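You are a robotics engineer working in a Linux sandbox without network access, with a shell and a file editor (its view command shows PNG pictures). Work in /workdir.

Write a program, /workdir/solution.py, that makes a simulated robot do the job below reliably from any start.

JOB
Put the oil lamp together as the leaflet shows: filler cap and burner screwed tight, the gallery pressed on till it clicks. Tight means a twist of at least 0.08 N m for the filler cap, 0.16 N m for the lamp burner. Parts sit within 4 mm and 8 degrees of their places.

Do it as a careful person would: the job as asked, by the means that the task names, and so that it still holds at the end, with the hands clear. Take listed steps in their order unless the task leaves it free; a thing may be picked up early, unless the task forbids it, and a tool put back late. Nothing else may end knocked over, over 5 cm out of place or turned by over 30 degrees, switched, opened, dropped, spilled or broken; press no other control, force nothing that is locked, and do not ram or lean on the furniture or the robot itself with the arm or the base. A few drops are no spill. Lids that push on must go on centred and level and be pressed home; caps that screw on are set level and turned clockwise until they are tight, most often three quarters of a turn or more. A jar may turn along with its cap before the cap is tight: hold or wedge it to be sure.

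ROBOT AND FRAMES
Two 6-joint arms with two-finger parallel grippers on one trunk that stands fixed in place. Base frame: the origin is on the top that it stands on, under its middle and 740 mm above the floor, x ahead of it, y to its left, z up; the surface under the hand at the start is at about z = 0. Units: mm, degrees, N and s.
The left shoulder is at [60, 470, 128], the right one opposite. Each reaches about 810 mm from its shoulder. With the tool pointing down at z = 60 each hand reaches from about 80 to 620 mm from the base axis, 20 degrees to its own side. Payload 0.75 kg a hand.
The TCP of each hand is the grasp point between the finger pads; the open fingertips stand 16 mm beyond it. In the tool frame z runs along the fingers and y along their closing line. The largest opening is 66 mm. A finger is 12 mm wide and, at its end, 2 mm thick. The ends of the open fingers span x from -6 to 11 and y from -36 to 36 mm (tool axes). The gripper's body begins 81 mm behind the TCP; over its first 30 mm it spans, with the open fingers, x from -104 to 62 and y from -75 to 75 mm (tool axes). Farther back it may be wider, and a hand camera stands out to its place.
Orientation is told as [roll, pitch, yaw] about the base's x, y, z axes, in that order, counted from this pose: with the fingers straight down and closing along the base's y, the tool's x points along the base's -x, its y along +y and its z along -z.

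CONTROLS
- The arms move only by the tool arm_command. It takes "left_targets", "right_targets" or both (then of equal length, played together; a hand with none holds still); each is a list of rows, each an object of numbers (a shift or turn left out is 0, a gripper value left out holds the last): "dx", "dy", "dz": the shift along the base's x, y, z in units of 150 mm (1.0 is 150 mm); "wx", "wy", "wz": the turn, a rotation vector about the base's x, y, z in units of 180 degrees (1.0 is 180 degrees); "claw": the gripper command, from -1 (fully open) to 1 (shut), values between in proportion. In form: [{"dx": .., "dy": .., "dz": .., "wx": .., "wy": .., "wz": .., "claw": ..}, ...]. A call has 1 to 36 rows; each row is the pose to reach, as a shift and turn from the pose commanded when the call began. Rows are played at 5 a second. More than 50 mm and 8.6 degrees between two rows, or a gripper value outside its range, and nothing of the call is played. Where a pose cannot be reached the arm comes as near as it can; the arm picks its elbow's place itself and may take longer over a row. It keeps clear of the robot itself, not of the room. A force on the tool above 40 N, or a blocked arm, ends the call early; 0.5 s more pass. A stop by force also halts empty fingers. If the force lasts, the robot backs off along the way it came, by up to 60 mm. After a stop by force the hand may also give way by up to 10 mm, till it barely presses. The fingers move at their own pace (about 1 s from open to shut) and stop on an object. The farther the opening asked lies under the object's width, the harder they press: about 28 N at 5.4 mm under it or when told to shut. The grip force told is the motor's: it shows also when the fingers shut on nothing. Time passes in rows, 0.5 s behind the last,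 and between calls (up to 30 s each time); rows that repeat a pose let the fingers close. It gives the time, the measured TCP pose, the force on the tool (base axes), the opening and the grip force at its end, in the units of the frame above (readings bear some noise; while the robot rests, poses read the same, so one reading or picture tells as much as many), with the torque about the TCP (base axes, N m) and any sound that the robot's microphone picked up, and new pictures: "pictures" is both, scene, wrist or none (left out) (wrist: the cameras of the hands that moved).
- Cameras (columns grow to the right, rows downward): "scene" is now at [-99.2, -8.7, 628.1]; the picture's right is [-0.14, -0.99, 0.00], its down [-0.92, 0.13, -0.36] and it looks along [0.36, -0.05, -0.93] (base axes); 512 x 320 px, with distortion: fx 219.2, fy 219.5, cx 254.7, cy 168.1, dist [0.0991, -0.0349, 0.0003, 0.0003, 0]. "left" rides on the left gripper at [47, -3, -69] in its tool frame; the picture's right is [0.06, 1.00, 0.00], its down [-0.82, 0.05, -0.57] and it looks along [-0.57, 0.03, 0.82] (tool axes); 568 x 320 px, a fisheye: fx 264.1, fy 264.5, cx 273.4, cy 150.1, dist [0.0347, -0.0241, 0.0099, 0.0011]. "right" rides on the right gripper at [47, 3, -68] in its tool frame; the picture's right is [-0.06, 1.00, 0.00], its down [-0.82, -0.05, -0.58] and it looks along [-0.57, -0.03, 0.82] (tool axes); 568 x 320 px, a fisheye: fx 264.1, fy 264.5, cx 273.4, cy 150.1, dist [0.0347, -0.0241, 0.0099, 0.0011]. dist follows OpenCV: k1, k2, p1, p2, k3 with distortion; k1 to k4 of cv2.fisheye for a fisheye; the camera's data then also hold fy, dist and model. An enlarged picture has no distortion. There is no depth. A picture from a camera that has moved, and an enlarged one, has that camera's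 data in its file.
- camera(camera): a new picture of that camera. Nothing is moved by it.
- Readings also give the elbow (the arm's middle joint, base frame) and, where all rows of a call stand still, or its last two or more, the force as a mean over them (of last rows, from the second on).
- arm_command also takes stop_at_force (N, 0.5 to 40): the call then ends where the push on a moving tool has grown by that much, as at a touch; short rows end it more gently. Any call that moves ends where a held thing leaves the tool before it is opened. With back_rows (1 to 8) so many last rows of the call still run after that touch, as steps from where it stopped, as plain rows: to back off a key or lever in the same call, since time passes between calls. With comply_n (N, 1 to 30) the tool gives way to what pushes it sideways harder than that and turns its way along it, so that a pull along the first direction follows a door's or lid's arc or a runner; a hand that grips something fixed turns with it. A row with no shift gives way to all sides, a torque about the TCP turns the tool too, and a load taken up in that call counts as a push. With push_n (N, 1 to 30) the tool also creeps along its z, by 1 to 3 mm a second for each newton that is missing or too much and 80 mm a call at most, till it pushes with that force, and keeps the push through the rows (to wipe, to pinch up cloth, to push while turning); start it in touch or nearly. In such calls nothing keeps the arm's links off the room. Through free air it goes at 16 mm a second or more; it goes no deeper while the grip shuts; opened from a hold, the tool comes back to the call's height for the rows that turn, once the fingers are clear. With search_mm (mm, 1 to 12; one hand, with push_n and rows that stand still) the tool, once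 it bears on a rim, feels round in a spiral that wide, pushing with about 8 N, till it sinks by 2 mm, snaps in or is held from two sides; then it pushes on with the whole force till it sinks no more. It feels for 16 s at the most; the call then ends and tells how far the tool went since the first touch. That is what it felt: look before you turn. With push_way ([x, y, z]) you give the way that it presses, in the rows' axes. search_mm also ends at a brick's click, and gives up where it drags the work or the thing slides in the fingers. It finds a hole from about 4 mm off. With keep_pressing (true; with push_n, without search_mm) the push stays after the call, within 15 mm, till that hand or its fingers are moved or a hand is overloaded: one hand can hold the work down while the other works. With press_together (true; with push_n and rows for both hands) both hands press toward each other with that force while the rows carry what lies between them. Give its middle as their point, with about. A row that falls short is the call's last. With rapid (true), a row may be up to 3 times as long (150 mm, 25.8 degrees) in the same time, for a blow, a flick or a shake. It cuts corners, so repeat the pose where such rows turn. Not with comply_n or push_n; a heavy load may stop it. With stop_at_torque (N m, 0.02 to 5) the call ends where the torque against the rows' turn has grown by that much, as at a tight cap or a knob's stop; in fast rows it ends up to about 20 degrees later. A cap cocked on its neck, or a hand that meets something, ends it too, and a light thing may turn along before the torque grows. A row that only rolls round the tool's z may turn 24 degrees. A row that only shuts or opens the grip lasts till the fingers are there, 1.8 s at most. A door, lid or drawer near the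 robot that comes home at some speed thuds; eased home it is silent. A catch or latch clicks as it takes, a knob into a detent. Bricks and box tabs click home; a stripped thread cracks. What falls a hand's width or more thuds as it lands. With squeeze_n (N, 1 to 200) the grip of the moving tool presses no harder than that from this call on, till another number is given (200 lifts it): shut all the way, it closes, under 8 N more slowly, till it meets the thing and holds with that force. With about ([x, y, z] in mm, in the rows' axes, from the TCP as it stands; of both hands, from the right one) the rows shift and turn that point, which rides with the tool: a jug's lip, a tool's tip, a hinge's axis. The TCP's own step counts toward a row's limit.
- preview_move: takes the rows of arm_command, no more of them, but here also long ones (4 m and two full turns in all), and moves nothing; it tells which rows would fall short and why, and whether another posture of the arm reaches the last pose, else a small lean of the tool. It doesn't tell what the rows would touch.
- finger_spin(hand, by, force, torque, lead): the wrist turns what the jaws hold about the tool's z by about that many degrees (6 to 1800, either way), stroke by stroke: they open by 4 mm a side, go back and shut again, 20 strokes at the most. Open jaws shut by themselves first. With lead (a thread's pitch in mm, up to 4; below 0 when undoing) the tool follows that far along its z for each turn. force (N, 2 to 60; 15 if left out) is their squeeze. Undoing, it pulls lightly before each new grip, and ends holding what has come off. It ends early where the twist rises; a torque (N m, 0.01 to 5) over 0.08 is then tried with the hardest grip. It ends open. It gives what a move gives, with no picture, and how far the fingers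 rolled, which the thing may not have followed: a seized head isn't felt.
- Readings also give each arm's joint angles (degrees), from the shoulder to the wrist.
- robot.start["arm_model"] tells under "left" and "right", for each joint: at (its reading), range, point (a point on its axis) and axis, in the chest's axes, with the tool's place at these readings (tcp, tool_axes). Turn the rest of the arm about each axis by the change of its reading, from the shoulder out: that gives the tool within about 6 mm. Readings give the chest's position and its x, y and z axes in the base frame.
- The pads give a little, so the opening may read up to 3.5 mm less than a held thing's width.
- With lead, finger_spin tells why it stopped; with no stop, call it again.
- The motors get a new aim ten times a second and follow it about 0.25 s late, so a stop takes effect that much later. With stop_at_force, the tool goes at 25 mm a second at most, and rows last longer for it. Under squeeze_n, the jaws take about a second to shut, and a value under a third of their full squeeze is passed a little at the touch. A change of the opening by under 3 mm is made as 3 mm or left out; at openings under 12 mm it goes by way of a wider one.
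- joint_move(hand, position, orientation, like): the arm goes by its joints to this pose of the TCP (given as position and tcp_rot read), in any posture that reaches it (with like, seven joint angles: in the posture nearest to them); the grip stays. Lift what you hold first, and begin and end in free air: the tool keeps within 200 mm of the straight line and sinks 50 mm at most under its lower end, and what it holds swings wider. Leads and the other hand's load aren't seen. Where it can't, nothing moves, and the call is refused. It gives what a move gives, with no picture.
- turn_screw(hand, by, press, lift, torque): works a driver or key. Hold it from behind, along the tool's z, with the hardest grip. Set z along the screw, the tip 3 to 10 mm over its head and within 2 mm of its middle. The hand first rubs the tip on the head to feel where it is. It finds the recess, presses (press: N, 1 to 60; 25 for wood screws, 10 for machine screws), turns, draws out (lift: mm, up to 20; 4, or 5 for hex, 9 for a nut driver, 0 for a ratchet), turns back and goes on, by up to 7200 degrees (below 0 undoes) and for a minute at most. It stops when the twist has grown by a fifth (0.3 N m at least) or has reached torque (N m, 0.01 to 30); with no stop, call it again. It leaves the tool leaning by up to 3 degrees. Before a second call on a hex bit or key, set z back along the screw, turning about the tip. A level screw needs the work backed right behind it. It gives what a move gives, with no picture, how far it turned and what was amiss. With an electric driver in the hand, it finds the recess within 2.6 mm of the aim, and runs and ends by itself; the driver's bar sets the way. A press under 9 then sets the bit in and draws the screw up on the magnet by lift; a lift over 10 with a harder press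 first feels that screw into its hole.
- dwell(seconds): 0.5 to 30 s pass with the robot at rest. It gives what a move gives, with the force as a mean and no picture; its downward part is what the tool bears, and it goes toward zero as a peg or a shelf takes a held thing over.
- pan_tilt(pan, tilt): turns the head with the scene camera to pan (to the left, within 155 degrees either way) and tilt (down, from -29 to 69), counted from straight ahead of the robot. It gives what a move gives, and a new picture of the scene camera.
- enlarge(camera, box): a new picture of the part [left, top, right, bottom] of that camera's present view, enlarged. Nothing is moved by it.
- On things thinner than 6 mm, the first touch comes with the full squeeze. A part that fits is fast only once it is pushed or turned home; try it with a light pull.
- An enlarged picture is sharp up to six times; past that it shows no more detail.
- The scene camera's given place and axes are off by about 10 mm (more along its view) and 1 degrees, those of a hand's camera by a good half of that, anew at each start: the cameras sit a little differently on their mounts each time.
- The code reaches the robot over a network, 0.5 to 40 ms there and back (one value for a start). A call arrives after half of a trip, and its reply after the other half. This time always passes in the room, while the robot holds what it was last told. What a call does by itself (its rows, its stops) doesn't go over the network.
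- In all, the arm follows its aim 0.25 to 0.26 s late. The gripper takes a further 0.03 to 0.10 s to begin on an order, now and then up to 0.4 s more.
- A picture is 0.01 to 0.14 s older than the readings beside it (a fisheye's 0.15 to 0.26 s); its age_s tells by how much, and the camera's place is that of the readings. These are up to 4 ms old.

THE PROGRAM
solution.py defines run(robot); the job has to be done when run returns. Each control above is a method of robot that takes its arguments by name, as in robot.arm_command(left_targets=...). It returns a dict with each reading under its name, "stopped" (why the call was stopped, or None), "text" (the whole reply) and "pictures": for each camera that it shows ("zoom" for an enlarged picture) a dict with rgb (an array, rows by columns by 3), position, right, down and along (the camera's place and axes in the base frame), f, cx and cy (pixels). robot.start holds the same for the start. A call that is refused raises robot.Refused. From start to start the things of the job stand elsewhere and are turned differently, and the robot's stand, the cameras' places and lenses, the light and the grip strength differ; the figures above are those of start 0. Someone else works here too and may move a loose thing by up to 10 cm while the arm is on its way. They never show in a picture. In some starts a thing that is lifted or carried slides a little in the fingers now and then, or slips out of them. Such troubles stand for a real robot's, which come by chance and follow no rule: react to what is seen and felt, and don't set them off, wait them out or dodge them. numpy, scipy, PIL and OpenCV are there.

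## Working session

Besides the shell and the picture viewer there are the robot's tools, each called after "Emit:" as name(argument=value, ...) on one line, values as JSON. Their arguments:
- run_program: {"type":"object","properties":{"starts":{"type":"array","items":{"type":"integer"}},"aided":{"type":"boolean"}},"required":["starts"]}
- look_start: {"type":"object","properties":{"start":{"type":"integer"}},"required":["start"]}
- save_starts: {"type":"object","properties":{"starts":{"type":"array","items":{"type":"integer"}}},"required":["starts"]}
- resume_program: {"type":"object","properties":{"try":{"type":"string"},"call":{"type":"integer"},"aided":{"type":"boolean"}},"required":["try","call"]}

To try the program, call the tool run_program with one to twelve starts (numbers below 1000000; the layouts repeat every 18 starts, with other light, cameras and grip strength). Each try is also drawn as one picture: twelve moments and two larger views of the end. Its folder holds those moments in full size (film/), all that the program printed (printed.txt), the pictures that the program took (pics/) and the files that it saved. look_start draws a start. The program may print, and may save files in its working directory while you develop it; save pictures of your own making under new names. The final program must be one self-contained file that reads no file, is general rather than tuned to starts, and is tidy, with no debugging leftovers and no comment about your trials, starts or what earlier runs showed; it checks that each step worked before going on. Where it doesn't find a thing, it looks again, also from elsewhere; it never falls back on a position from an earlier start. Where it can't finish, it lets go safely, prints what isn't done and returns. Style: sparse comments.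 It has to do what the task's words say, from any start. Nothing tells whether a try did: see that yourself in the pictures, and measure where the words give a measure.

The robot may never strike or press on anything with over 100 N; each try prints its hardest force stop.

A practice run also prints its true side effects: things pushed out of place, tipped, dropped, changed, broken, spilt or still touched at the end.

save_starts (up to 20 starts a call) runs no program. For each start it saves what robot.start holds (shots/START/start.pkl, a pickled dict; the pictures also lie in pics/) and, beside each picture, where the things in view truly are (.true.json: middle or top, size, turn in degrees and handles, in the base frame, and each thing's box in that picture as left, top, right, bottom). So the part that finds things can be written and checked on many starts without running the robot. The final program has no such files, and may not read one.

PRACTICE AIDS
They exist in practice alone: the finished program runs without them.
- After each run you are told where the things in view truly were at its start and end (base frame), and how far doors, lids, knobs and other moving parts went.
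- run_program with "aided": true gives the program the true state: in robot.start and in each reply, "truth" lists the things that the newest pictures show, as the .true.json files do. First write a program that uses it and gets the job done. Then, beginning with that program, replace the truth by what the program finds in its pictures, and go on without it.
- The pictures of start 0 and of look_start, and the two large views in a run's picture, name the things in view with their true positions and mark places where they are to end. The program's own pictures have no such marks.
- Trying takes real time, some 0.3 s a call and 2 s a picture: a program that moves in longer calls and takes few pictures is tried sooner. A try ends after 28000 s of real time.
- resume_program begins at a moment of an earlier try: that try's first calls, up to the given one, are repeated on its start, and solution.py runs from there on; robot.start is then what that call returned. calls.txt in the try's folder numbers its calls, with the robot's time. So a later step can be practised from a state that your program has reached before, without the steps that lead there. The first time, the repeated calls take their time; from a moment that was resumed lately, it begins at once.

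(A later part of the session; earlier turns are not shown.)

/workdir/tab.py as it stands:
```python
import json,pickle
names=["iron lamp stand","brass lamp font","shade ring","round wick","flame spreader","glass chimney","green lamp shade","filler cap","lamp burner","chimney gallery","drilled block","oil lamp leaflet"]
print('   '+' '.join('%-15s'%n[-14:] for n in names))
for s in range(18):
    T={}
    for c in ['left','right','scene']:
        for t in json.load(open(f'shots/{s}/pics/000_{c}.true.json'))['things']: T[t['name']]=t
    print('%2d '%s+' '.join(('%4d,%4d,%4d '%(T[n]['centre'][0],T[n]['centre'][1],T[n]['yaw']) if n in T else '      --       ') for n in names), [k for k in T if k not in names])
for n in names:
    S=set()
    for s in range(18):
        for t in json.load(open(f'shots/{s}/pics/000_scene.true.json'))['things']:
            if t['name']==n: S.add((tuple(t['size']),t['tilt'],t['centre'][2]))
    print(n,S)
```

```bash
cd /workdir && cat src/70_moves.py src/75_fit.py
```

```text
# ---------------------------------------------------------------- picking up and putting down

Plan = namedtuple("Plan", "hand grip target")
YAWS = np.arange(-180, 180, 15.0)
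STAND_OFF, LIFT = 55.0, 30.0
RAISING_TILTS = (66, 62, 70, 58, -50, -54)


def grip_pose(name, yaw, tilt):
    """The tool's pose in the frame of the part that it holds."""
    R, grip = tool_axes(yaw, tilt), GRIPS[name]
    cos, sin = heading(tilt)[:2]
    corner = (14.5 - grip.depth) * (max(cos, 0) - 1) + max(8.3 * sin, -3 * sin)
    return Pose(Z * (grip.height + corner) - R @ (Z * grip.depth), R)


def backed(tool, distance):
    return tool.shifted(-distance * tool.axis)


def loose_opening(name):
    return min(FULL_OPEN, GRIPS[name].width + 14)


class Moves(Hands):
    def seat(self, name):
        return self.pose(SEATS[name].on) @ Pose(SEATS[name].at)

    def lying(self, name):
        return angle(self.pose(name).axis, Z) > 30

    def merits(self, hand, name, tools, rise):
        """How well the hand can come and go along its fingers at these poses, and rise from them."""
        p, R = np.array([t.p for t in tools]), np.array([t.R for t in tools])
        stops = [p, p - R[..., 2] * STAND_OFF / 2, p - R[..., 2] * STAND_OFF, p + Z * rise]
        q = np.array([self.belief.joints(hand, at, R) for at in stops])
        room = slack(q).min(0)
        room[~(np.ptp(q, axis=0).max(1) < 70)] = -99
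        clear = np.full(len(p), -99.0)
        if (room > 3).any():
            clear[room > 3] = np.min([self.room.clearance(hand, each[room > 3], loose_opening(name), skip=[name],
                                                          tips=False, alone=True) for each in q], 0)
        stretch = np.nan_to_num(q[..., 2].min(0))
        merit = room.clip(0, 20) / 20 + clear.clip(0, 20) / 10 + stretch.clip(0, 55) / 30
        return np.where(clear > 3, merit, -np.inf)

    def grips(self, name, part, tilt):
        yaws = np.arange(-180, 180, 60.0) if name == "ring" else YAWS
        if angle(part.axis, Z) > 30:
            yaws = bearing(part.R.T @ Z) + np.array([0, 180])
        return [grip_pose(name, yaw, tilt) for yaw in yaws]

    def reach(self, hand, name, part, tilts, rise=LIFT):
        """The merit of the best grip on a part at this pose."""
        return max(self.merits(hand, name, [part @ grip for grip in self.grips(name, part, tilt)], rise).max()
                   for tilt in tilts)

    def plans(self, name, targets, rise, tilts, liking=lambda plan: 0):
        """Ways to take a part to one of the targets, the best first."""
        part, found = self.pose(name), []
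        for hand in SIDES:
            for rank, tilt in enumerate(tilts):
                grips = self.grips(name, part, tilt)
                take = self.merits(hand, name, [part @ grip for grip in grips], LIFT)
                if take.max() == -np.inf:
                    continue
                ends = [target @ grip for target in targets for grip in self.grips(name, target, tilt)]
                put = self.merits(hand, name, ends, rise)
                for i in np.argsort(-take)[:12]:
                    for j in np.argsort(-put)[:24]:
                        if take[i] + put[j] > -np.inf:
                            plan = Plan(hand, grips[i], ends[j] @ grips[i].inv)
                            turn = np.abs(self.joints(hand, ends[j]) - self.joints(hand, part @ grips[i])).max()
                            found.append((take[i] + put[j] + liking(plan) - 0.25 * rank - turn / 300, plan))
        return [plan for _, plan in sorted(found, key=lambda f: -f[0])]

    def choose(self, name, targets, rise, tilts, **options):
        """The best plan with a clear way for the load."""
        part = self.pose(name)
        for plan in self.plans(name, targets, rise, tilts, **options)[:30]:
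            start, goal = (self.joints(plan.hand, (pose @ plan.grip).shifted(Z * up))
                           for pose, up in ((part, LIFT), (plan.target, rise)))
            load = [(name, plan.grip.inv)]
            if self.room.route(plan.hand, start, goal, GRIPS[name].width, load, alone=True) is not None:
                return plan
        return None

    def make_room(self, hand):
        other = OTHER[hand]
        if norm(self.pose(other).p - parking(other).p) > 40:
            self.park(other)

    def sight(self, hand, name):
        """Look at a part that the hand is about to take."""
        B = self.belief
        if B.parent[name] is None:
            B.doubt(name, [2, 2, 0, 0, 0, 3 * self.lying(name)])
        view = self.picture_of(hand, self.pose(name) @ part_balls(name)[:, :3], 20)
        if self.observe(view).get(name, 0) < 0.5:
            raise Trouble(f"the {name} is not where it was")
        if name in MARKS and name not in B.marked:
            B.find_mark(view, name)

    def close_on(self, hand, name):
        B, arm = self.belief, self.arms[hand]
        arm.settle(0.0, squeeze_n=200)
        if abs(arm.opening + 1.5 - GRIPS[name].width) > 3.5:
            raise Trouble(f"the fingers missed the {name}")
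        held = self.pose(hand).inv @ self.pose(name)
        middle = held @ (Z * GRIPS[name].height)
        held = held.turned(swing(held.axis, held.axis * [1, 0, 1]), middle).shifted(-middle * Y)
        B.put(name, held, spread(held, middle, [0.8, 0.4, 0.8], [0.6, 0.8, 0.8]), hand)
        arm.load = GRIPS[name].mass

    def take(self, name, plan):
        hand = plan.hand
        self.make_room(hand)
        self.travel(hand, backed(self.pose(name) @ plan.grip, STAND_OFF), FULL_OPEN)
        self.sight(hand, name)
        goal = self.pose(name) @ plan.grip
        self.approach(hand, goal, goal.axis, 18, opening=loose_opening(name))
        self.sight(hand, name)
        goal = self.pose(name) @ plan.grip
        self.creep(hand, goal, goal.axis)
        self.close_on(hand, name)
        self.glide(hand, self.pose(hand).shifted(Z * LIFT), 8)
        self.check_grip(hand, name)

    def check_grip(self, hand, name):
        if self.arms[hand].opening < GRIPS[name].width - 8:
            raise Dropped(f"the {name} slipped out")

    def over(self, name, target, height):
        """The tool's pose that holds the part at this height over the target, unturned."""
        part = self.pose(name)
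        return Pose(target.p + Z * height, swing(part.axis, target.axis) @ part.R) @ self.belief.value[name].inv

    def gap(self, name, target):
        """Sideways miss, height and tilt of a part against the target."""
        local = target.inv @ self.pose(name)
        return norm(local.p[:2]), local.p[2], angle(local.axis, Z)

    def loosen(self, name):
        """Allow for a held part having slid or swung in the fingers."""
        held = self.belief.value[name]
        self.belief.doubt(name, spread(held, held @ (Z * GRIPS[name].height), [0.8, 0.2, 0.8], [0.4, 1.5, 0.4]))

    def back_off(self, hand):
        self.glide(hand, backed(self.pose(hand), STAND_OFF), 8)

    def set_down(self, hand, name, target):
        B, arm = self.belief, self.arms[hand]
        self.travel(hand, (target @ B.value[name].inv).shifted(Z * LIFT))
        self.check_grip(hand, name)
        self.loosen(name)
        self.look(hand, name)
        self.approach(hand, self.over(name, target, 0), -Z, 8)
        self.creep(hand, self.over(name, target, -2.5), -Z, B.value[name].p)
        pose = self.pose(name)
        arm.settle(loose_opening(name))
        arm.load = 0.0
        B.put(name, Pose(np.r_[pose.p[:2], target.p[2]], swing(pose.axis, target.axis) @ pose.R),
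              [2, 2, 0.5, 1, 1, 4] if self.lying(name) else [1.5, 1.5, 0.01, 0.01, 0.01, 2])
        self.back_off(hand)

    def spots(self, name):
        """Bare places on the table, the roomy and near ones first."""
        grid = np.array([(x, y, 0) for x in range(90, 540, 30) for y in range(-330, 331, 30)], float)
        free = self.room.free(grid, name) - RADIUS[name]
        order = np.argsort(np.linalg.norm(grid - self.pose(name).p, axis=1) / 12 - free.clip(0, 70))
        found = []
        for spot in grid[order[free[order] > 25]]:
            if all(norm(spot - other) > 50 for other in found):
                found.append(spot)
        return found

    def relay(self, name, tilts, rise):
        """Bring a part one step nearer to standing where a hand can take it to its seat."""
        def suited(poses, hands, tilts):
            good = (pose for pose in poses if any(self.reach(hand, name, pose, tilts) > 3 for hand in hands))
            return list(islice(good, 12))

        part, spots = self.pose(name), self.spots(name)
        hands = [hand for hand in SIDES if self.reach(hand, name, self.seat(name), tilts, rise) > -np.inf]
        targets = suited(map(Pose, spots), hands, tilts[:1])
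        plan = self.choose(name, targets, LIFT, RAISING_TILTS if self.lying(name) else LEANS)
        if plan is None and self.lying(name):
            middle = part @ (Z * GRIPS[name].height) * [1, 1, 0]
            poses = (part.turned(about(2, yaw), middle).shifted(spot - middle) for spot in spots for yaw in YAWS[::2])
            plan = self.choose(name, suited(poses, SIDES, RAISING_TILTS[:1]), LIFT,
                               angle(part.axis, Z) - np.array([10, 0, 20, -10, 30]))
        if plan is None:
            raise Trouble(f"no way to take the {name}")
        self.take(name, plan)
        self.set_down(plan.hand, name, plan.target)


# ---------------------------------------------------------------- fitting and screwing

Screw = namedtuple("Screw", "twist press")
SCREWS = {"cap": Screw(0.08, 3), "burner": Screw(0.16, 11)}
WRIST_DRAG = 0.05


class Fitting(Moves):
    def lower(self, hand, name, height, **options):
        """Lower a held part onto its seat. Returns the height over the seat at which it stopped."""
        goal = self.over(name, self.seat(name), height)
        return height + self.creep(hand, goal, -Z, self.belief.value[name].p, **options)

    def look_at_joint(self, camera, name):
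        """Enlarge the place where a part meets its seat."""
        B, part, seat = self.belief, self.pose(name), self.seat(name)
        radius = 30 if name == "ring" else RADIUS[name]
        rim = np.array([radius * heading(a) for a in range(0, 360, 30)])
        points = np.vstack([part @ rim, part @ (rim + Z * min(HEIGHT[name], 60)), seat @ (rim - Z * 5)])
        B.doubt("stand", [0.3, 0.3, 0, 0, 0, 0])
        if B.on_lamp("font"):
            B.doubt("font", [0.3, 0.3, 0, 0, 0, 0.3])
        if B.parent[name] in self.arms:
            self.loosen(name)
        return self.observe(self.picture_of(camera, points, 14), [n for n in B.parts if n == name or B.on_lamp(n)])

    def watch(self, hand, name):
        """Bring the free hand to see the joint from the side that the working hand's camera judges worst."""
        other, point = OTHER[hand], self.seat(name) @ (Z * (SEATS[name].entry + 8))
        ray = unit((point - self.eye(hand).p) * [1, 1, 0])
        return self.viewpoint(other, point, 140 + RADIUS[name], lambda s: s[:, 2] + np.abs(np.cross(s, ray)[:, 2]))

    def fetch(self, name, tilts):
        """Pick a part up so that it can go on its seat. Returns the plan."""
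        def liking(plan):
            roll = SIDES[plan.hand] * self.joints(plan.hand, plan.target @ plan.grip)[5]
            return min(roll, 0) / 100 if name in SCREWS else 0

        rise = SEATS[name].clear + 20
        for _ in range(4):
            plan = None if self.lying(name) else self.choose(name, [self.seat(name)], rise, tilts, liking=liking)
            if plan is not None:
                self.take(name, plan)
                return plan
            self.relay(name, tilts, rise)
        raise Trouble(f"no way to take the {name}")

    def line_up(self, name, plan):
        """Carry a part over its seat, and measure from two sides how it stands there."""
        hand, seat = plan.hand, SEATS[name]
        self.travel(hand, (plan.target @ self.belief.value[name].inv).shifted(Z * (seat.clear + 20)))
        self.check_grip(hand, name)
        self.look_at_joint(hand, name)
        watching = self.watch(hand, name)
        for height in sorted({seat.clear, seat.entry}, reverse=True):
            self.approach(hand, self.over(name, self.seat(name), height), -Z, 12)
            self.check_grip(hand, name)
            self.look_at_joint(hand, name)
            if watching:
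                self.look_at_joint(OTHER[hand], name)
        return watching

    def twist(self, hand):
        return -float(self.arms[hand].reading("torque") @ self.arms[hand].pose.axis)

    def release(self, hand, name):
        """Let go of a part that sits on its seat."""
        local = self.pose(SEATS[name].on).inv @ self.pose(name)
        self.arms[hand].settle(loose_opening(name))
        self.arms[hand].load = 0.0
        at = np.r_[SEATS[name].at[:2], local.p[2]]
        self.belief.put(name, Pose(at, swing(local.axis, Z) @ local.R), [0.2, 0.2, 1, 0.3, 0.3, 1], SEATS[name].on)

    def roll_room(self, hand, name):
        """How far the wrist is free to roll clockwise, and back."""
        arm = self.arms[hand]
        room = []
        for way in (-arm.side, arm.side):
            q = arm.q + np.arange(5, 350, 5.0)[:, None] * way * np.eye(6)[5]
            free = (np.abs(q[:, 5]) < 167) & (
                self.room.clearance(hand, q, loose_opening(name), skip=[name], tips=False) > 3)
            room.append(5.0 * np.argmin(free))
        return room

    def regrip(self, hand, name):
        """Open, roll back, and take the part again on its axis."""
        arm = self.arms[hand]
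        self.release(hand, name)
        back = self.roll_room(hand, name)[1]
        for _ in range(2 if back else 0):
            arm.roll(-back / 2, 20)
        grip = grip_pose(name, bearing(-(self.pose(name).inv @ self.pose(hand)).R[:, 0]), 0)
        self.approach(hand, self.pose(name) @ grip, -Z, 8)
        self.look_at_joint(hand, name)
        self.creep(hand, self.pose(name) @ grip, -Z)
        self.close_on(hand, name)

    def press(self, hand, force):
        arm = self.arms[hand]
        for _ in range(14):
            missing = force - arm.reading("wrist_force")[2]
            if missing < 0:
                return
            arm.send([np.r_[-Z * np.clip(missing / 3, 1, 4), 0, 0, 0]])

    def stroke(self, hand, name):
        """Turn the held part clockwise as far as the wrist goes. Returns whether its twist rose."""
        arm, span = self.arms[hand], self.roll_room(hand, name)[0] - 25
        for _ in range(2 if span > 0 else 0):
            self.press(hand, SCREWS[name].press)
            stopped = arm.roll(span / 2, 8, stop_at_torque=0.12)
            if stopped:
                return "torque" in stopped
        return False

    def tighten(self, hand, name, extra):
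        """Turn on in small plain steps, since a stop lets the wrist spring back. Returns the twist borne."""
        arm, screw, most = self.arms[hand], SCREWS[name], 0.0
        self.press(hand, screw.press + extra)
        start = arm.pose.p
        for _ in range(5):
            arm.roll(5, 2.5)
            self.link.call("dwell", seconds=0.5)
            most = max(most, self.twist(hand) - WRIST_DRAG)
            if most > screw.twist + 0.07 or norm((arm.pose.p - start)[:2]) > 2.5:
                break
        print(f"The {name} bore a twist of {most:.2f} N m.")
        return most

    def screw(self, hand, name):
        """Screw a held part on, till it has borne its twist in two grips running."""
        firm, weak = 0, 0
        for _ in range(16):
            self.arms[hand].load = 0.0
            if firm or self.stroke(hand, name):
                bore = self.tighten(hand, name, min(2 * weak, 6)) > 1.1 * SCREWS[name].twist
                firm, weak = (firm + 1, weak) if bore else (0, weak + 1)
            if firm == 2:
                return
            self.make_room(hand)
            self.regrip(hand, name)
        raise Trouble(f"the {name} does not get tight")
```

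```bash
cd /workdir && cat dev/harness.py dev/steps.py dev/off.py dev/mont.py build.py solution.py; python3 tab.py | head -80
```

```text
import sys,os,pickle,time,copy
import lib
from lib import *
np.set_printoptions(precision=1,suppress=True,linewidth=200)
class Spy:
    def __init__(s,robot,n=0):
        s.r=robot; s.start=robot.start; s.Refused=robot.Refused; s.n=n; s.truth={}; s.note(robot.start); s.f=open('calls.log','w'); s.last=robot.start
    def note(s,r):
        for t in r.get('truth') or []: s.truth[t['name'].split()[-1]]=t
    def __getattr__(s,name):
        def call(**k):
            r=getattr(s.r,name)(**k); s.note(r)
            s.n+=1
            h=k.get('hand') or ('left' if 'left_targets' in k else 'right' if 'right_targets' in k else None)
            o={a:(len(b) if 'targets' in a else b) for a,b in k.items() if a!='box'}
            extra=[l for l in r['text'].split('\n') if not l.startswith(('left_','right_','left joints','right joints','chest','head pan','time:','pictures','truth')) and l.strip()] if 'time' in r else ''
            print(s.n,name,o,*([r['time'],r[h+'_position'],r[h+'_tcp_rot'],'F',r[h+'_wrist_force'],'T',r[h+'_torque'],'o',r[h+'_opening'],r[h+'_finger_force']] if h else []),extra,file=s.f,flush=True)
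            s.extra=extra
            if extra and getattr(s,'loud',True): print('   >>',s.n,name,' | '.join(extra)[:400])
            return r
        return call
_play=Arm.play
def play(s,path,*a,**k):
    b,l=s.q,s.lead.copy(); r=_play(s,path,*a,**k)
    if not r and not k.get('touching'): pickle.dump((s.name,b,l,np.array(path),s.q,s.lead.copy(),s.load),open('moves.pkl','ab'))
    return r
Arm.play=play
def overlay(B,v,names,shares):
    im=v.rgb.copy(); eye=B.eye(v.camera,v.given)
    for n in names:
        P,T=B.outline(v,n,7)
        for p in v.pixels((eye.inv@B.pose(n))@P): cv2.circle(im,tuple(np.round(p*8).astype(int)),7,(255,0,255) if shares.get(n,0)>=.4 else (255,0,0),-1,cv2.LINE_AA,3)
    cv2.putText(im,' '.join(f'{a[:3]}{b*100:.0f}' for a,b in shares.items()),(2,14),0,.45,(255,255,0))
    return im
def make(Base):
  class Dev(Base):
    nov=0; keep=True
    def observe(s,v,names=None,**k):
        B=s.belief; os.makedirs('ov',exist_ok=True); s.nov+=1
        if s.keep:
            o=copy.copy(v); del o.layers,o.tint
            pickle.dump((o,names,dict(B.value),dict(B.parent),dict(B.slot),B.P.copy(),dict(B.posture),(B.mount,set(B.marked)),{a:b for a,b in s.link.state.items() if a!='pictures'}),open(f'ov/{s.nov:03d}.pkl','wb'))
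        sh=super().observe(v,names,**k)
        cv2.imwrite(f'ov/{s.nov:03d}.jpg',overlay(B,v,B.parts if names is None else names,sh)[...,::-1])
        print(f'   ov{s.nov} {v.camera} f{v.f:.0f}',' '.join(f'{a[:3]}{b*100:.0f}' for a,b in sh.items()),file=s.link.robot.f,flush=True)
        return sh
    def from_truth(s,head=102):
        T=s.link.robot.truth
        for n in SHAPES:
            if n in T and n!='burner': s.belief.put(n,Pose(np.r_[T[n]['centre'][:2],0]),[1,1,.01,.01,.01,.01])
        t=T['block']; s.room.furniture.append((Pose(t['centre'],about(2,t['yaw'])),np.array(t['size'])/2))
        t=T['leaflet']; s.room.furniture.append((Pose(t['centre'],about(2,t['yaw'])),np.array(t['size'])/2))
        t=T['burner']; R=about(2,head)@about(1,t['tilt']); s.belief.put('burner',Pose(np.array(t['centre'])-34*R[:,2],R),[3,3,1,1,1,5])
    def say(s,h,tag=''):
        a=s.arms[h]; p=s.pose(h); print(f'[{s.link.robot.n}] {tag}',p.p,'tilt %.1f'%angle(p.axis,-Z),'F',a.reading('wrist_force'),'T',a.reading('torque').round(2).tolist(),'o',a.opening,a.reading('finger_force'))
    def true(s,*names):
        r=s.link.call('camera',camera='scene'); T=s.link.robot.truth
        for n in names:
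            t=T[n]; est=''
            if n in s.belief.value: p=s.pose(n); est=f"est {p@(Z*HEIGHT[n]/2)} tilt {angle(p.axis,Z):.1f}"
            print('   truth',n,t['centre'],'yaw',t['yaw'],'tilt',t['tilt'],t['foot_top_z'],est)
    def checkpoint(s,name):
        spy=s.link.robot; s.link.robot=None
        pickle.dump((s.__dict__,spy.n,spy.truth),open(f'ck_{name}.pkl','wb')); s.link.robot=spy; print('CHECKPOINT',name,'call',spy.n,'time',s.link.state['time'])
    @classmethod
    def resume(c,robot,path):
        s=c.__new__(c); d,n,T=pickle.load(open('/workdir/runs/'+path,'rb')); s.__dict__.update(d); s.link.robot=Spy(robot,n); s.link.robot.truth={**T,**s.link.robot.truth}
        s.link.state.update({k:v for k,v in robot.start.items() if k!='pictures'})
        for a in s.arms.values():
            if 'aim' not in a.__dict__: a.aim=forward(a.side,a.q+a.give(a.q)[0]+a.__dict__.pop('lead'))
        return s
  return Dev
from harness import *
def put(J,name,plan,hs):
    h=plan.hand; S=SEATS[name]
    J.travel(h,(plan.target@J.belief.value[name].inv).shifted(Z*(S.clear+20)))
    J.check_grip(h,name)
    J.look(h,name,S.on); print('hover',np.array(J.gap(name,J.seat(name))))
    for z,look in hs:
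        J.glide(h,J.over(name,J.seat(name),z),4,hold=3,touching=z<S.entry+2); a=np.array(J.gap(name,J.seat(name)))
        if look: J.look(h,name)
        J.say(h,f'to {z}: {a} {np.array(J.gap(name,J.seat(name)))}')
    J.true(name)
def get(J,name,tilts=None,targets=None):
    B=J.belief; t=time.time(); r=SEATS[name].clear+20
    ps=J.plans(name,targets or [J.seat(name)],r,tilts=tilts); print(len(ps)); plan=J.choose(name,ps,r); h=plan.hand; print(name,h,'tilt',angle(plan.grip.axis,-Z),time.time()-t)
    J.take(name,plan); J.say(h,'lifted'); J.true(name)
    J.look(h,name); print('in hand',B.value[name].p,B.value[name].axis*57)
    return plan
def roll(J,h,by,step=8.0,**o):
    a=J.arms[h]; n=max(1,int(abs(by)/step)); z=a.pose.axis
    done=0
    while done<n:
        m=min(n-done,int(170/step),36)
        st=a.send([np.r_[0,0,0,z*by/n*(i+1)] for i in range(m)],**o); done+=m
        if st: return st
def tru(J,name):
    J.link.call('camera',camera='scene'); return J.link.robot.truth[name]
def servo(J,h,name,target,z,tol=.4,n=8):
    a=J.arms[h]
    for k in range(n):
        e=target@(Z*z)-J.pose(name).p
        if norm(e[:2])<tol and abs(e[2])<1.2: break
        a.send([np.r_[e*[1,1,.7]+r*heading(120*j),0,0,0] for j,r in enumerate((3,3,2.5,2,1.5,1,0))])
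    return k
def rep(J,n,tag=''):
    t=tru(J,n); print(f'[{J.link.robot.n}] {n} {tag} gap',np.array(J.gap(n,J.seat(n))),'truth',t['centre'],t['tilt'],t['foot_top_z'],'seat',J.seat(n).p)
def mount(J,n,depth=-3):
    t0=time.time(); plan=J.fetch(n,GRIPS[n].tilts); h=plan.hand; print(n,h,'tilt %.0f'%angle(plan.grip.axis,-Z),'open',J.arms[h].opening)
    w=J.line_up(n,plan); rep(J,n,f'lined {w}'); J.checkpoint(n+'_over')
    J.lower(h,n,depth); J.say(h); 
    if w: J.look_at_joint(OTHER[h],n)
    rep(J,n,'down')
    J.release(h,n); J.back_off(h); J.look_at_joint(h,n); rep(J,n,'free %.0fs'%(time.time()-t0)); J.checkpoint(n)
import sys; sys.path.insert(0,'/workdir/dev')
from harness import *
class L: pass
def load(run,i):
    o,names,value,parent,slot,P,posture,mount,state=pickle.load(open(f'/workdir/runs/{run}/ov/{i:03d}.pkl','rb'))
    link=L(); link.state=state
    B=Belief.__new__(Belief); B.arms={h:Arm(link,h) for h in SIDES}; B.value,B.parent,B.slot,B.P,B.posture,B.mount=value,parent,slot,P,posture,mount; B.rng=np.random.default_rng(0); B.mount,B.marked=mount if isinstance(mount,tuple) else (mount,{'font'})
    g=o.given; v=View(o.camera,dict(rgb=o.rgb,position=g.p,right=g.R[:,0],down=g.R[:,1],along=g.R[:,2],f=o.f,cx=o.centre[0],cy=o.centre[1]))
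    return B,v,names
def tri(rays):
    A=sum(np.eye(3)-np.outer(d,d) for o,d in rays); b=sum((np.eye(3)-np.outer(d,d))@o for o,d in rays); p=np.linalg.solve(A,b)
    return p,[round(norm(np.cross(p-o,d)),2) for o,d in rays]
def ck(path,Base):
    c=make(Base); s=c.__new__(c); d,n,T=pickle.load(open('/workdir/runs/'+path,'rb')); s.__dict__.update(d); return s
import sys,cv2,numpy as np,glob
run=sys.argv[1]; w=int(sys.argv[2]); fs=[]
for a in sys.argv[3:]:
    if a[0].isdigit() and '.' not in a:
        lo,_,hi=a.partition('-'); fs+=[f'/workdir/runs/{run}/ov/{i:03d}.jpg' for i in range(int(lo),int(hi or lo)+1)]
    else: fs+=sorted(glob.glob(f'/workdir/runs/{run}/{a}'))
ims=[]
for f in fs:
    im=cv2.imread(f)
    if im is None: continue
    s=w/max(im.shape[:2]); im=cv2.resize(im,None,fx=s,fy=s,interpolation=cv2.INTER_AREA if s<1 else cv2.INTER_CUBIC); cv2.putText(im,f.split('/')[-1][:-4],(2,im.shape[0]-5),0,.5,(0,255,255)); ims.append(im)
n=max(1,min(len(ims),1750//w)); rows=[]
for j in range(0,len(ims),n):
    r=ims[j:j+n]; h=max(i.shape[0] for i in r); row=np.zeros((h,n*w,3),np.uint8)
    for k,i in enumerate(r): row[:i.shape[0],k*w:k*w+i.shape[1]]=i
    rows.append(row)
cv2.imwrite('/workdir/pics/a.png',np.vstack(rows))
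import glob,sys
src=''.join(open(f).read() for f in sorted(glob.glob('/workdir/src/*.py')))
open('/workdir/dev/lib.py','w').write(src)
if len(sys.argv)>1: open('/workdir/solution.py','w').write(src)
import sys; sys.path.insert(0,'/workdir/dev')
from steps import *
def run(robot):
    J=make(Fitting).resume(robot,'029_start0/ck_burner_in.pkl'); B=J.belief
    n='burner'; h=B.parent[n]; a=J.arms[h]
    J.screw(h,n); J.release(h,n); J.back_off(h); J.look_at_joint(h,n); J.true('burner','font'); J.checkpoint('burner')
    for n in ('ring','wick','spreader'): mount(J,n)
   ron lamp stand  rass lamp font  shade ring      round wick      flame spreader  glass chimney   een lamp shade  filler cap      lamp burner     himney gallery  drilled block   l lamp leaflet 
 0  244,  -6, -98   114, 200, -25   308, 244,-100    99,-141, -26   379,-199, 174    92,-231, -21   352,-330, 121   367, -88,  21   235,-176, 160   212,-393, -97   383,  80, -90   554, 183, -94  []
 1  175,  60, -88   -26, 303,  95   196, 338, -83   354, -52, -55   202, -69,  84  -159, -80,  72   227,-208,  96    49,  68,-126    22,-105,-152    30,-291,-161   283, 180, -90   456, 340, -92  []
 2  166,  43, -88    68, 289,  86   238, 289, -92  -133,  53, -58    25, 124, -21   328,  20,-177   275,-266, 145   150, -97,  52   323, -67, 148    38,-137,-170   283, 180, -90   460, 273, -90  []
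 3  234,  68, -10   185, 272, 152   384, 269, -98   462, -13, 112   380, 152,-176   531, -45,-143   485,-220, 176   279, -64, 146   296,-360, -66   350,-182,  56   433, 130, -90   593, 242, -90  []
 4  315,  -9,  -2   190, 286, -93   390, 345,-162   518, -97,-116   437,  70,  85   185, -99,   0   445,-316, 104   464, -74,  97   292,-366, -66    62,-187, 177   433, 130, -90   611, 270, -90  []
 5  316, -46, -89   209, 153, -19   406, 272, -10   441, -75, -97   421, 104,  43   218,-294,  44   490,-294,  20   463,  26,  37   140,-124, -91   566,-143,-123   483,  80, -90   641, 299, -89  []
 6  363,  50, -90   140, 133,-160   466, 326,-101   490,  31, 174   568,  39,  11   268,-129,-107   482,-237,-154   404, -92,  34   206, -40,  17   315,-284, 172   483, 180, -90   652, 328, -90  []
 7  368,  53, -91   156, 111,  78   394, 367, 173   251,-141,  10   308, 174, -96   486, -80,  97   412,-274, -15   316, -79,  13   176,-105, -83   528,  22,  38   483, 180, -90   662, 320, -90  []
 8  282,  84,-104   229, 334, -58   413, 348, -94   274,-322,-137   300,-112, -65   422, -28,  95   514,-144,  80   446,  33,-125   392,-114,  56   169,-150, -39   433, 180, -90   599, 248, -89  []
 9  456,  51, -98   299, 259, -83   466, 321, -11   225,-222,-151   312, 113, 122   422,-143,   9   452,-273, 106   215,  70, 150   338, -82,  50   290,  10, 142   483, 180, -90   662, 320, -90  []
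10  313,   0, -90   102, 207, 179   270, 253,  12   172,  66,  39   430, -63, 136   512, -79, 130   358,-221,  89   188,  -2,  23   131,-242,-101   139, -81,  13   433, 130, -90   583, 286, -88  []
11  374, -63, -89   301, 133, -86   460, 227, -81   462,-214,  17   188, -85,-172   579, -85,   8   402,-330,  62   233,  22,-135    73,-149, -72   233,-227, 165   483,  80, -90   656, 194, -93  []
12  339, -66, -87   252, 219,  79   428, 209, -83   170,-211,-173   127,   2, -82   388,-389, -26   603,-218, 160   349,-281,-102   508, -53,  73   211,-295, 140   483,  80, -90   659, 172, -91  []
13  363,  50, -90   150, 267,-130   365, 310,-102   261, -88, -75   496,  84,-161   433, -99, -22   190,-243, 121   328, 201,  93   582, -30,  38   406,-260, -47   483, 180, -90   662, 320, -90  []
14  326,   1, -87   206, 294,-104   409, 306, -95   221,-114,  26   589, -72,  17   476, -33,-139   375,-239, -44   164,  66, 124   123,-142, -73   103,-238, 153   433, 130, -90   610, 263, -88  []
15  175,   4, -79   145, 247, -91   308, 262, -91   342,  54, 119   245,-170, -65   453,  28, -69   344,-288,  65   -22, -92,  74   143,-246,-142   409,-106, 102   333, 130, -90   501, 321, -91  []
16  176, -17,-167    55, 244, -60   246, 265,-103   302, -65, -76   368,-153,-103   450, -96, -28   261,-297, -54   -80,-142, -90    20,-118,-120   110,-273,  79   333,  80, -90   485, 253, -90  []
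17  259, 116, -93   186, 299, 107   364, 352, -91    65, 143, 134   524,  71,-133   419, 109, -30   403,-163,  -1   142,-140,-166   230, -59,  65   181,-224,  50   383, 230, -90   545, 374, -89  []
iron lamp stand {((160.0, 160.0, 26.0), 0, 13.0)}
brass lamp font {((132.0, 132.0, 60.0), 0, 30.0)}
shade ring {((126.0, 126.0, 12.0), 0, 6.0)}
round wick {((22.0, 21.0, 26.0), 0, 13.0)}
flame spreader {((19.0, 19.0, 32.0), 0, 16.0)}
glass chimney {((50.0, 48.0, 150.0), 0, 75.0)}
green lamp shade {((117.0, 117.0, 88.0), 0, 44.0)}
filler cap {((25.0, 25.0, 15.0), 0, 8.0)}
lamp burner {((44.0, 58.0, 68.0), 0, 34.0), ((44.0, 58.0, 68.0), 109, 14.0)}
chimney gallery {((52.0, 52.0, 28.0), 0, 14.0)}
drilled block {((40.0, 40.0, 20.0), 0, 10.0)}
oil lamp leaflet {((420.0, 193.0, 265.0), 0, 133.0)}
```

```bash
cd /workdir && awk '$1>=495 && $1<=566' runs/032_start0/calls.log | cut -c1-260; cat runs/032_start0/printed.txt | tail -40
```

```text
495 arm_command {'right_targets': 16} 618.2 [250.7, -13.9, 175.6] [-2.3, 0.3, -31.5] F [-5.7, -11.5, -4.2] T [0.19, -0.14, 0.02] o 21.3 28.2 []
496 enlarge {'camera': 'right'} 
497 arm_command {'left_targets': 21} 623.6 [245.7, 56.1, 161.9] [5.4, -64.7, -94.4] F [-3.4, 6.7, 1.0] T [-0.13, 0.06, -0.24] o 65.7 0.0 []
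498 arm_command {'right_targets': 7} 625.6 [248.9, -11.1, 170.1] [-2.2, 0.0, -31.2] F [5.4, 12.6, 2.9] T [-0.13, 0.12, 0.01] o 21.3 28.2 []
499 enlarge {'camera': 'right'} 
500 enlarge {'camera': 'left'} 
501 camera {'camera': 'scene'} 
502 arm_command {'right_targets': 1} 627.2 [249.9, -12.4, 164.5] [-2.4, 0.3, -31.3] F [6.7, 13.3, 3.2] T [-0.2, 0.03, -0.03] o 21.3 27.8 []
503 arm_command {'right_targets': 1} 628.0 [249.5, -13.6, 163.3] [-2.4, 0.4, -31.3] F [6.5, 13.8, 2.0] T [-0.21, 0.0, 0.03] o 21.3 27.8 []
504 arm_command {'right_targets': 1} 628.7 [249.2, -14.0, 160.6] [-2.2, 1.0, -31.3] F [5.8, 13.3, 2.3] T [-0.22, 0.01, -0.02] o 21.3 28.0 []
505 arm_command {'right_targets': 1} 629.4 [249.6, -14.0, 159.1] [-2.2, 1.0, -31.3] F [4.8, 13.0, 2.8] T [-0.21, 0.01, -0.02] o 21.3 28.2 []
506 arm_command {'right_targets': 1} 630.2 [250.1, -14.3, 157.4] [-2.2, 1.0, -31.3] F [5.2, 12.8, 3.2] T [-0.2, 0.03, -0.01] o 21.3 27.7 []
507 arm_command {'right_targets': 1} 630.9 [250.1, -14.2, 156.5] [-2.1, 1.0, -31.3] F [5.7, 13.2, 2.6] T [-0.19, 0.07, -0.01] o 21.3 28.0 []
508 arm_command {'right_targets': 1} 631.6 [250.2, -14.2, 154.6] [-2.0, 1.1, -31.3] F [4.8, 13.2, 3.9] T [-0.2, 0.05, 0.01] o 21.3 28.4 []
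509 arm_command {'right_targets': 1} 632.3 [249.9, -14.1, 152.7] [-2.0, 1.1, -31.3] F [5.1, 13.5, 2.5] T [-0.16, 0.02, 0.01] o 21.3 28.3 []
510 arm_command {'right_targets': 1} 633.1 [249.9, -13.9, 151.3] [-1.9, 1.1, -31.3] F [4.7, 12.9, 2.7] T [-0.15, 0.05, 0.07] o 21.3 27.6 []
511 arm_command {'right_targets': 1} 633.8 [249.1, -13.7, 150.9] [-2.0, 1.4, -31.3] F [1.9, 5.7, 0.4] T [0.11, -0.15, 0.03] o 21.3 27.9 []
512 arm_command {'right_targets': 1} 634.5 [249.5, -14.1, 150.9] [-2.0, 1.2, -31.3] F [1.0, 2.3, -1.1] T [0.18, -0.03, -0.03] o 21.3 28.3 []
513 arm_command {'right_targets': 1} 635.2 [249.5, -14.1, 150.9] [-2.0, 1.2, -31.3] F [4.2, 8.8, 3.4] T [-0.15, 0.14, 0.02] o 21.3 27.6 []
514 arm_command {'right_targets': 1} 636.0 [249.3, -14.0, 148.8] [-1.9, 1.2, -31.3] F [4.9, 9.4, 3.3] T [-0.16, 0.13, 0.02] o 21.3 27.9 []
515 arm_command {'right_targets': 1} 636.7 [249.4, -14.1, 147.0] [-1.9, 1.2, -31.3] F [3.2, 9.4, 3.9] T [-0.12, 0.12, -0.02] o 21.3 27.8 []
516 arm_command {'right_targets': 1} 637.4 [249.3, -14.2, 144.9] [-1.8, 1.2, -31.3] F [4.2, 9.4, 3.8] T [-0.14, 0.09, 0.04] o 21.3 28.0 []
517 arm_command {'right_targets': 1} 638.1 [249.1, -14.6, 144.9] [-2.0, 1.1, -31.3] F [0.4, -1.3, -1.7] T [0.23, -0.07, 0.0] o 21.3 28.1 []
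518 arm_command {'right_targets': 1} 638.9 [249.1, -14.7, 144.9] [-2.0, 1.1, -31.3] F [-1.0, -2.0, -0.6] T [0.02, 0.0, 0.0] o 21.3 28.2 []
519 arm_command {'right_targets': 1} 639.6 [249.3, -14.3, 144.8] [-1.9, 1.2, -31.3] F [0.6, 3.0, 2.6] T [-0.18, 0.07, -0.01] o 21.3 28.5 []
520 enlarge {'camera': 'left'} 
521 camera {'camera': 'scene'} 
522 arm_command {'right_targets': 2} 640.9 [249.4, -13.9, 144.7] [-1.8, 1.2, -31.3] F [2.4, 7.0, 3.1] T [-0.19, 0.04, 0.0] o 36.3 0.1 []
523 arm_command {'right_targets': 11} 643.6 [248.7, -15.0, 194.7] [-2.4, 1.3, -31.1] F [-3.5, -8.7, -3.6] T [0.05, 0.03, 0.0] o 36.3 0.0 []
524 enlarge {'camera': 'right'} 
525 camera {'camera': 'scene'} 
526 arm_command {'left_targets': 18} 649.0 [212.0, 457.2, 270.7] [-1.2, -1.5, -3.0] F [1.2, -0.6, -6.0] T [-0.04, -0.2, -0.03] o 65.7 0.2 []
527 arm_command {'right_targets': 13} 652.2 [381.9, -203.2, 93.8] [-2.2, -0.7, -92.9] F [8.1, 6.7, 0.9] T [-0.05, 0.19, 0.0] o 66.0 0.0 []
528 enlarge {'camera': 'right'} 
529 arm_command {'right_targets': 11} 655.1 [379.7, -203.7, 57.7] [-2.5, -0.7, -93.3] F [1.2, 0.3, 3.6] T [-0.17, 0.11, 0.0] o 33.0 0.1 []
530 enlarge {'camera': 'right'} 
531 arm_command {'right_targets': 1} 656.1 [380.0, -204.5, 56.2] [-2.4, -0.7, -93.3] F [0.7, 1.5, 4.3] T [-0.15, 0.12, -0.01] o 33.0 0.0 []
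532 arm_command {'right_targets': 1} 656.8 [380.2, -205.7, 53.0] [-2.7, -1.0, -93.3] F [-0.8, -0.3, 3.9] T [-0.04, 0.08, -0.06] o 33.0 0.0 []
533 arm_command {'right_targets': 1} 657.5 [380.7, -205.6, 51.4] [-2.7, -1.0, -93.3] F [-0.3, 0.8, 3.0] T [-0.11, 0.15, -0.01] o 33.0 0.2 []
534 arm_command {'right_targets': 1} 658.2 [380.6, -205.6, 48.5] [-2.9, -1.1, -93.3] F [-0.7, -0.8, 2.4] T [-0.08, 0.14, -0.03] o 33.0 0.1 []
535 arm_command {'right_targets': 1} 659.0 [381.3, -205.2, 46.9] [-2.9, -1.1, -93.3] F [0.2, -0.6, 2.1] T [-0.15, 0.15, 0.01] o 33.0 0.1 []
536 arm_command {'right_targets': 1} 659.7 [382.6, -204.9, 44.9] [-2.3, -0.8, -93.3] F [2.2, 1.6, 2.6] T [-0.1, 0.18, -0.01] o 33.0 0.1 []
537 arm_command {'right_targets': 1} 660.4 [381.3, -205.1, 42.7] [-2.3, -0.8, -93.3] F [1.7, 1.0, 3.3] T [-0.09, 0.18, 0.02] o 33.0 0.0 []
538 arm_command {'right_targets': 1} 661.1 [380.5, -205.4, 41.3] [-2.3, -0.8, -93.3] F [2.4, 1.1, 3.5] T [-0.08, 0.17, -0.02] o 33.0 0.1 []
539 arm_command {'right_targets': 1} 661.9 [380.3, -205.7, 38.0] [-2.6, -1.1, -93.3] F [-3.9, -2.8, 0.9] T [0.14, -0.17, -0.01] o 33.0 0.0 []
540 arm_command {'right_targets': 2, 'squeeze_n': 200} 662.8 [380.1, -206.5, 37.8] [-2.6, -1.3, -93.3] F [-2.7, -3.0, -0.4] T [0.1, -0.12, 0.02] o 16.2 27.7 []
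541 arm_command {'right_targets': 8} 665.0 [379.5, -206.8, 66.7] [-2.9, -1.5, -93.1] F [-0.6, 0.2, -5.5] T [0.14, -0.13, -0.01] o 16.2 28.1 []
542 arm_command {'right_targets': 17} 668.9 [249.4, -14.8, 189.9] [-2.0, -2.0, -75.8] F [-5.3, -13.6, -5.1] T [0.2, 0.0, -0.02] o 16.2 27.7 []
543 enlarge {'camera': 'right'} 
544 arm_command {'left_targets': 21} 674.5 [187.4, 25.8, 160.2] [3.1, -63.8, -34.9] F [0.7, 8.1, 0.5] T [-0.01, 0.19, -0.18] o 65.7 0.2 []
545 arm_command {'right_targets': 8} 676.6 [248.7, -11.9, 181.2] [-4.9, -0.6, -75.8] F [6.2, 14.1, 3.2] T [-0.21, 0.03, 0.02] o 16.2 27.8 []
546 enlarge {'camera': 'right'} 
547 enlarge {'camera': 'left'} 
548 arm_command {'right_targets': 8} 680.0 [250.6, -14.0, 177.4] [-4.7, -1.6, -75.9] F [6.8, 14.6, 3.1] T [-0.16, 0.05, -0.03] o 16.2 27.4 []
549 enlarge {'camera': 'right'} 
550 enlarge {'camera': 'left'} 
551 camera {'camera': 'scene'} 
552 arm_command {'right_targets': 1} 682.0 [250.6, -13.9, 174.9] [-4.7, -1.6, -75.9] F [6.8, 14.2, 4.7] T [-0.21, 0.01, -0.01] o 16.2 28.0 []
553 arm_command {'right_targets': 1} 682.7 [250.5, -14.3, 173.0] [-4.7, -1.6, -75.9] F [7.3, 14.3, 3.8] T [-0.19, 0.02, 0.04] o 16.2 28.1 []
554 arm_command {'right_targets': 1} 683.5 [248.4, -13.4, 171.2] [-5.1, -1.0, -75.9] F [5.5, 15.0, 4.1] T [-0.2, -0.01, 0.01] o 16.2 27.9 []
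555 arm_command {'right_targets': 1} 684.2 [248.4, -13.5, 169.7] [-5.1, -1.0, -75.9] F [5.1, 13.5, 2.4] T [-0.23, 0.03, -0.02] o 16.2 27.8 []
556 arm_command {'right_targets': 1} 684.9 [248.3, -13.6, 168.1] [-5.0, -0.9, -76.0] F [6.1, 13.6, 3.1] T [-0.23, 0.04, 0.03] o 16.2 27.8 []
557 arm_command {'right_targets': 1} 685.6 [248.0, -14.3, 166.7] [-5.1, -1.1, -75.9] F [-0.7, 0.8, -2.8] T [0.2, -0.05, -0.03] o 16.2 28.4 []
558 arm_command {'right_targets': 1} 686.4 [248.2, -14.3, 167.0] [-5.1, -1.0, -75.9] F [0.1, 1.7, -1.6] T [-0.02, 0.1, -0.02] o 16.2 27.8 []
559 arm_command {'right_targets': 1} 687.1 [248.7, -13.9, 166.9] [-5.0, -0.9, -76.0] F [2.9, 8.1, 2.0] T [-0.15, 0.16, 0.0] o 16.2 27.8 []
560 arm_command {'right_targets': 1} 687.8 [249.1, -13.1, 166.8] [-4.8, -0.7, -76.0] F [2.7, 5.8, 2.0] T [-0.04, -0.03, -0.03] o 16.2 27.9 []
561 enlarge {'camera': 'left'} 
562 camera {'camera': 'scene'} 
563 arm_command {'right_targets': 2} 689.3 [248.9, -12.6, 166.9] [-4.8, -0.5, -76.0] F [2.8, 5.1, 1.9] T [-0.16, 0.12, 0.01] o 33.0 0.2 []
564 arm_command {'right_targets': 11} 692.0 [249.8, -12.2, 221.8] [-4.8, -0.1, -75.9] F [-7.5, -13.0, -7.4] T [0.16, -0.1, -0.01] o 33.0 0.1 []
565 enlarge {'camera': 'right'} 
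566 camera {'camera': 'scene'} 
   >> 392 arm_command stopped in row 20 (right hand): the torque grew by the amount asked; the commanded pose is now the measured one
The burner bore a twist of 0.20 N m.
The burner bore a twist of 0.27 N m.
   truth burner [237.0, -2.0, 96.0] yaw -111.0 tilt 0 [62.0, 130.0] est [243.   -4.8  95.5] tilt 0.0
   truth font [244.0, -4.0, 40.0] yaw -13.0 tilt 0 [10.0, 70.0] est [243.2  -4.7  40.5] tilt 0.1
CHECKPOINT burner call 426 time 525.3
ring left tilt 0 open 40.8
[453] ring lined True gap [ 2.2 31.8  0.7] truth [245.0, -4.0, 124.0] 0 [117.0, 131.0] seat [243.5  -5.   85.7]
CHECKPOINT ring_over call 453 time 571.0
[472]  [243.   -4.8 103.5] tilt 0.4 F [ 2.2 -2.9 12.4] T [0.36, 0.11, 0.04] o 40.8 27.7
[474] ring down gap [ 2.  -0.7  0.1] truth [243.0, -5.0, 92.0] 0 [86.0, 98.0] seat [244.9  -6.2  86. ]
[478] ring free 67s gap [0.2 0.2 0.2] truth [243.0, -5.0, 92.0] 0 [86.0, 98.0] seat [243.8  -5.4  86. ]
CHECKPOINT ring call 478 time 590.0
wick right tilt 0 open 21.3
[501] wick lined True gap [ 2.5 40.   1.1] truth [243.0, -3.0, 158.0] 0 [145.0, 171.0] seat [243.3  -5.9 105.5]
CHECKPOINT wick_over call 501 time 625.6
[519]  [243.5  -7.  143.6] tilt 0.8 F [0.6 3.  2.6] T [-0.18, 0.07, -0.01] o 21.3 28.5
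[521] wick down gap [ 0.6 14.9  1.4] truth [244.0, -6.0, 133.0] 1 [120.0, 146.0] seat [243.3  -6.1 105.5]
[525] wick free 54s gap [ 0.4 11.4  0.2] truth [244.0, -5.0, 119.0] 0 [106.0, 132.0] seat [243.2  -5.5 105.5]
CHECKPOINT wick call 525 time 643.6
spreader right tilt 0 open 16.2
[551] spreader lined True gap [ 1.8 28.6  0.7] truth [245.0, -6.0, 157.0] 0 [141.0, 174.0] seat [243.6  -5.9 112.1]
CHECKPOINT spreader_over call 551 time 680.0
[560]  [243.5  -6.  165. ] tilt 2.5 F [2.7 5.8 2. ] T [-0.04, -0.03, -0.03] o 16.2 27.9
[562] spreader down gap [ 0.8 17.8  0.9] truth [244.0, -5.0, 146.0] 1 [130.0, 163.0] seat [243.7  -6.1 112.1]
[566] spreader free 55s gap [ 0.  17.8  0. ] truth [243.0, -6.0, 128.0] 0 [112.0, 145.0] seat [243.4  -5.6 112.1]
CHECKPOINT spreader call 566 time 692.0
```

View /workdir/start0/pics/000_scene.png

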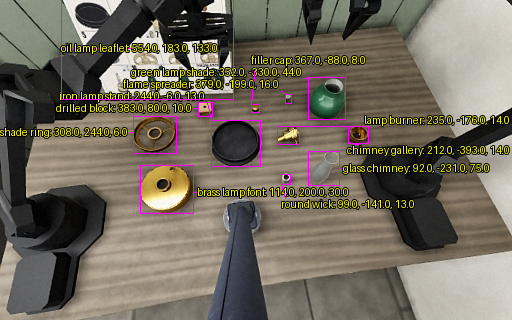

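```bash
cd /workdir && awk '$1>=450 && $1<=478' runs/032_start0/calls.log | cut -c1-200; ls runs | tail -8; cat start0/pics/000_scene.json | head -c 600
```

```text
450 arm_command {'left_targets': 9} 571.0 [239.6, -8.6, 136.3] [1.7, -1.0, -150.5] F [1.8, -2.7, 3.2] T [0.21, 0.11, -0.04] o 40.8 27.7 []
451 enlarge {'camera': 'left'} 
452 enlarge {'camera': 'right'} 
453 camera {'camera': 'scene'} 
454 arm_command {'left_targets': 1} 572.8 [238.9, -8.8, 133.8] [1.4, -1.0, -150.1] F [-1.0, 5.3, -0.6] T [-0.04, -0.05, -0.02] o 40.8 27.8 []
455 arm_command {'left_targets': 1} 573.5 [238.4, -8.9, 132.9] [1.3, -1.0, -150.2] F [0.1, 2.3, 0.8] T [0.14, -0.02, -0.02] o 40.8 27.9 []
456 arm_command {'left_targets': 1} 574.2 [236.4, -9.7, 129.6] [0.9, -1.4, -150.5] F [-2.4, 5.7, -0.8] T [-0.05, -0.05, 0.0] o 40.8 27.9 []
457 arm_command {'left_targets': 1} 574.9 [236.9, -10.4, 126.2] [1.0, -1.4, -150.4] F [1.8, -3.5, 2.9] T [0.21, 0.16, -0.02] o 40.8 27.8 []
458 arm_command {'left_targets': 1} 575.7 [236.9, -10.6, 124.9] [1.1, -1.4, -150.4] F [0.7, -3.3, 2.8] T [0.19, 0.14, 0.06] o 40.8 27.4 []
459 arm_command {'left_targets': 1} 576.4 [236.8, -9.6, 120.9] [0.9, -1.4, -150.4] F [0.4, -5.1, 3.6] T [0.19, 0.13, -0.01] o 40.8 28.1 []
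460 arm_command {'left_targets': 1} 577.1 [237.0, -10.1, 120.5] [1.1, -1.4, -150.4] F [0.5, -3.2, 3.2] T [0.21, 0.12, 0.03] o 40.8 27.6 []
461 arm_command {'left_targets': 1} 577.8 [237.1, -10.0, 118.7] [1.1, -1.4, -150.4] F [0.7, -4.6, 2.9] T [0.16, 0.15, 0.01] o 40.8 27.8 []
462 arm_command {'left_targets': 1} 578.6 [238.1, -10.0, 117.1] [1.2, -1.4, -150.4] F [1.2, -3.2, 3.2] T [0.18, 0.11, 0.02] o 40.8 27.4 []
463 arm_command {'left_targets': 1} 579.3 [238.3, -9.3, 115.4] [1.1, -1.4, -150.4] F [0.8, -3.1, 3.4] T [0.17, 0.1, 0.03] o 40.8 28.3 []
464 arm_command {'left_targets': 1} 580.0 [238.1, -8.7, 113.2] [1.0, -1.4, -150.4] F [0.8, -1.8, 1.9] T [0.2, 0.11, 0.0] o 40.8 28.1 []
465 arm_command {'left_targets': 1} 580.8 [238.2, -9.3, 112.8] [1.2, -1.4, -150.4] F [0.8, 0.0, 2.6] T [0.21, 0.11, -0.03] o 40.8 28.0 []
466 arm_command {'left_targets': 1} 581.5 [238.6, -9.9, 111.2] [1.4, -1.4, -150.4] F [1.0, -2.1, 3.5] T [0.21, 0.14, 0.0] o 40.8 27.2 []
467 arm_command {'left_targets': 1} 582.2 [238.6, -9.4, 108.5] [1.3, -1.4, -150.4] F [1.1, -3.4, 3.3] T [0.19, 0.16, -0.01] o 40.8 28.1 []
468 arm_command {'left_targets': 1} 582.9 [238.5, -9.4, 106.8] [1.4, -1.4, -150.4] F [1.1, -3.1, 2.4] T [0.18, 0.13, 0.03] o 40.8 28.0 []
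469 arm_command {'left_targets': 1} 583.6 [238.1, -9.2, 104.6] [1.3, -1.4, -150.4] F [1.8, -1.5, 3.8] T [0.24, 0.12, -0.02] o 40.8 28.4 []
470 arm_command {'left_targets': 1} 584.4 [238.1, -8.8, 103.7] [1.3, -1.4, -150.4] F [1.0, 0.6, 6.6] T [0.31, 0.18, 0.03] o 40.8 27.9 []
471 arm_command {'left_targets': 1} 585.1 [238.1, -8.9, 103.6] [1.3, -1.4, -150.4] F [2.0, -3.5, 12.4] T [0.37, 0.14, -0.03] o 40.8 28.5 []
472 arm_command {'left_targets': 1} 585.8 [238.2, -9.1, 103.6] [1.4, -1.4, -150.4] F [2.2, -2.9, 12.4] T [0.36, 0.11, 0.04] o 40.8 27.7 []
473 enlarge {'camera': 'right'} 
474 camera {'camera': 'scene'} 
475 arm_command {'left_targets': 2} 587.2 [237.3, -8.5, 102.3] [1.0, -1.4, -150.4] F [-1.3, 3.5, -2.7] T [-0.24, 0.0, 0.02] o 55.8 0.1 []
476 arm_command {'left_targets': 11} 590.0 [237.1, -8.4, 156.4] [0.6, -1.4, -150.5] F [-0.1, 0.4, -4.8] T [-0.24, -0.03, -0.04] o 55.8 0.0 []
477 enlarge {'camera': 'left'} 
478 camera {'camera': 'scene'} 
025_start0
026_start0
027_start0
028_start0
029_start0
030_start0
031_start0
032_start0
{"position": [-99.2, -8.7, 628.1], "right": [-0.1426, -0.9898, 0.0], "down": [-0.9225, 0.1329, -0.3624], "along": [0.3587, -0.0517, -0.932], "f": 219.2, "cx": 254.7, "cy": 168.1, "fy": 219.5, "dist": [0.0991, -0.0349, 0.0003, 0.0003, 0], "model": "radial", "age_s": 0.018}
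```

```bash
cd /workdir && ls pics | head -50; ls shots | head -30; ls shots/0 shots/0/pics
```

```text
a.png
leaf.png
m1.png
parts.png
0
1
10
11
12
13
14
15
16
17
2
3
4
5
6
7
8
9
shots/0:
pics
start.pkl

shots/0/pics:
000_left.json
000_left.png
000_left.true.json
000_right.json
000_right.png
000_right.true.json
000_scene.json
000_scene.png
000_scene.true.json
```

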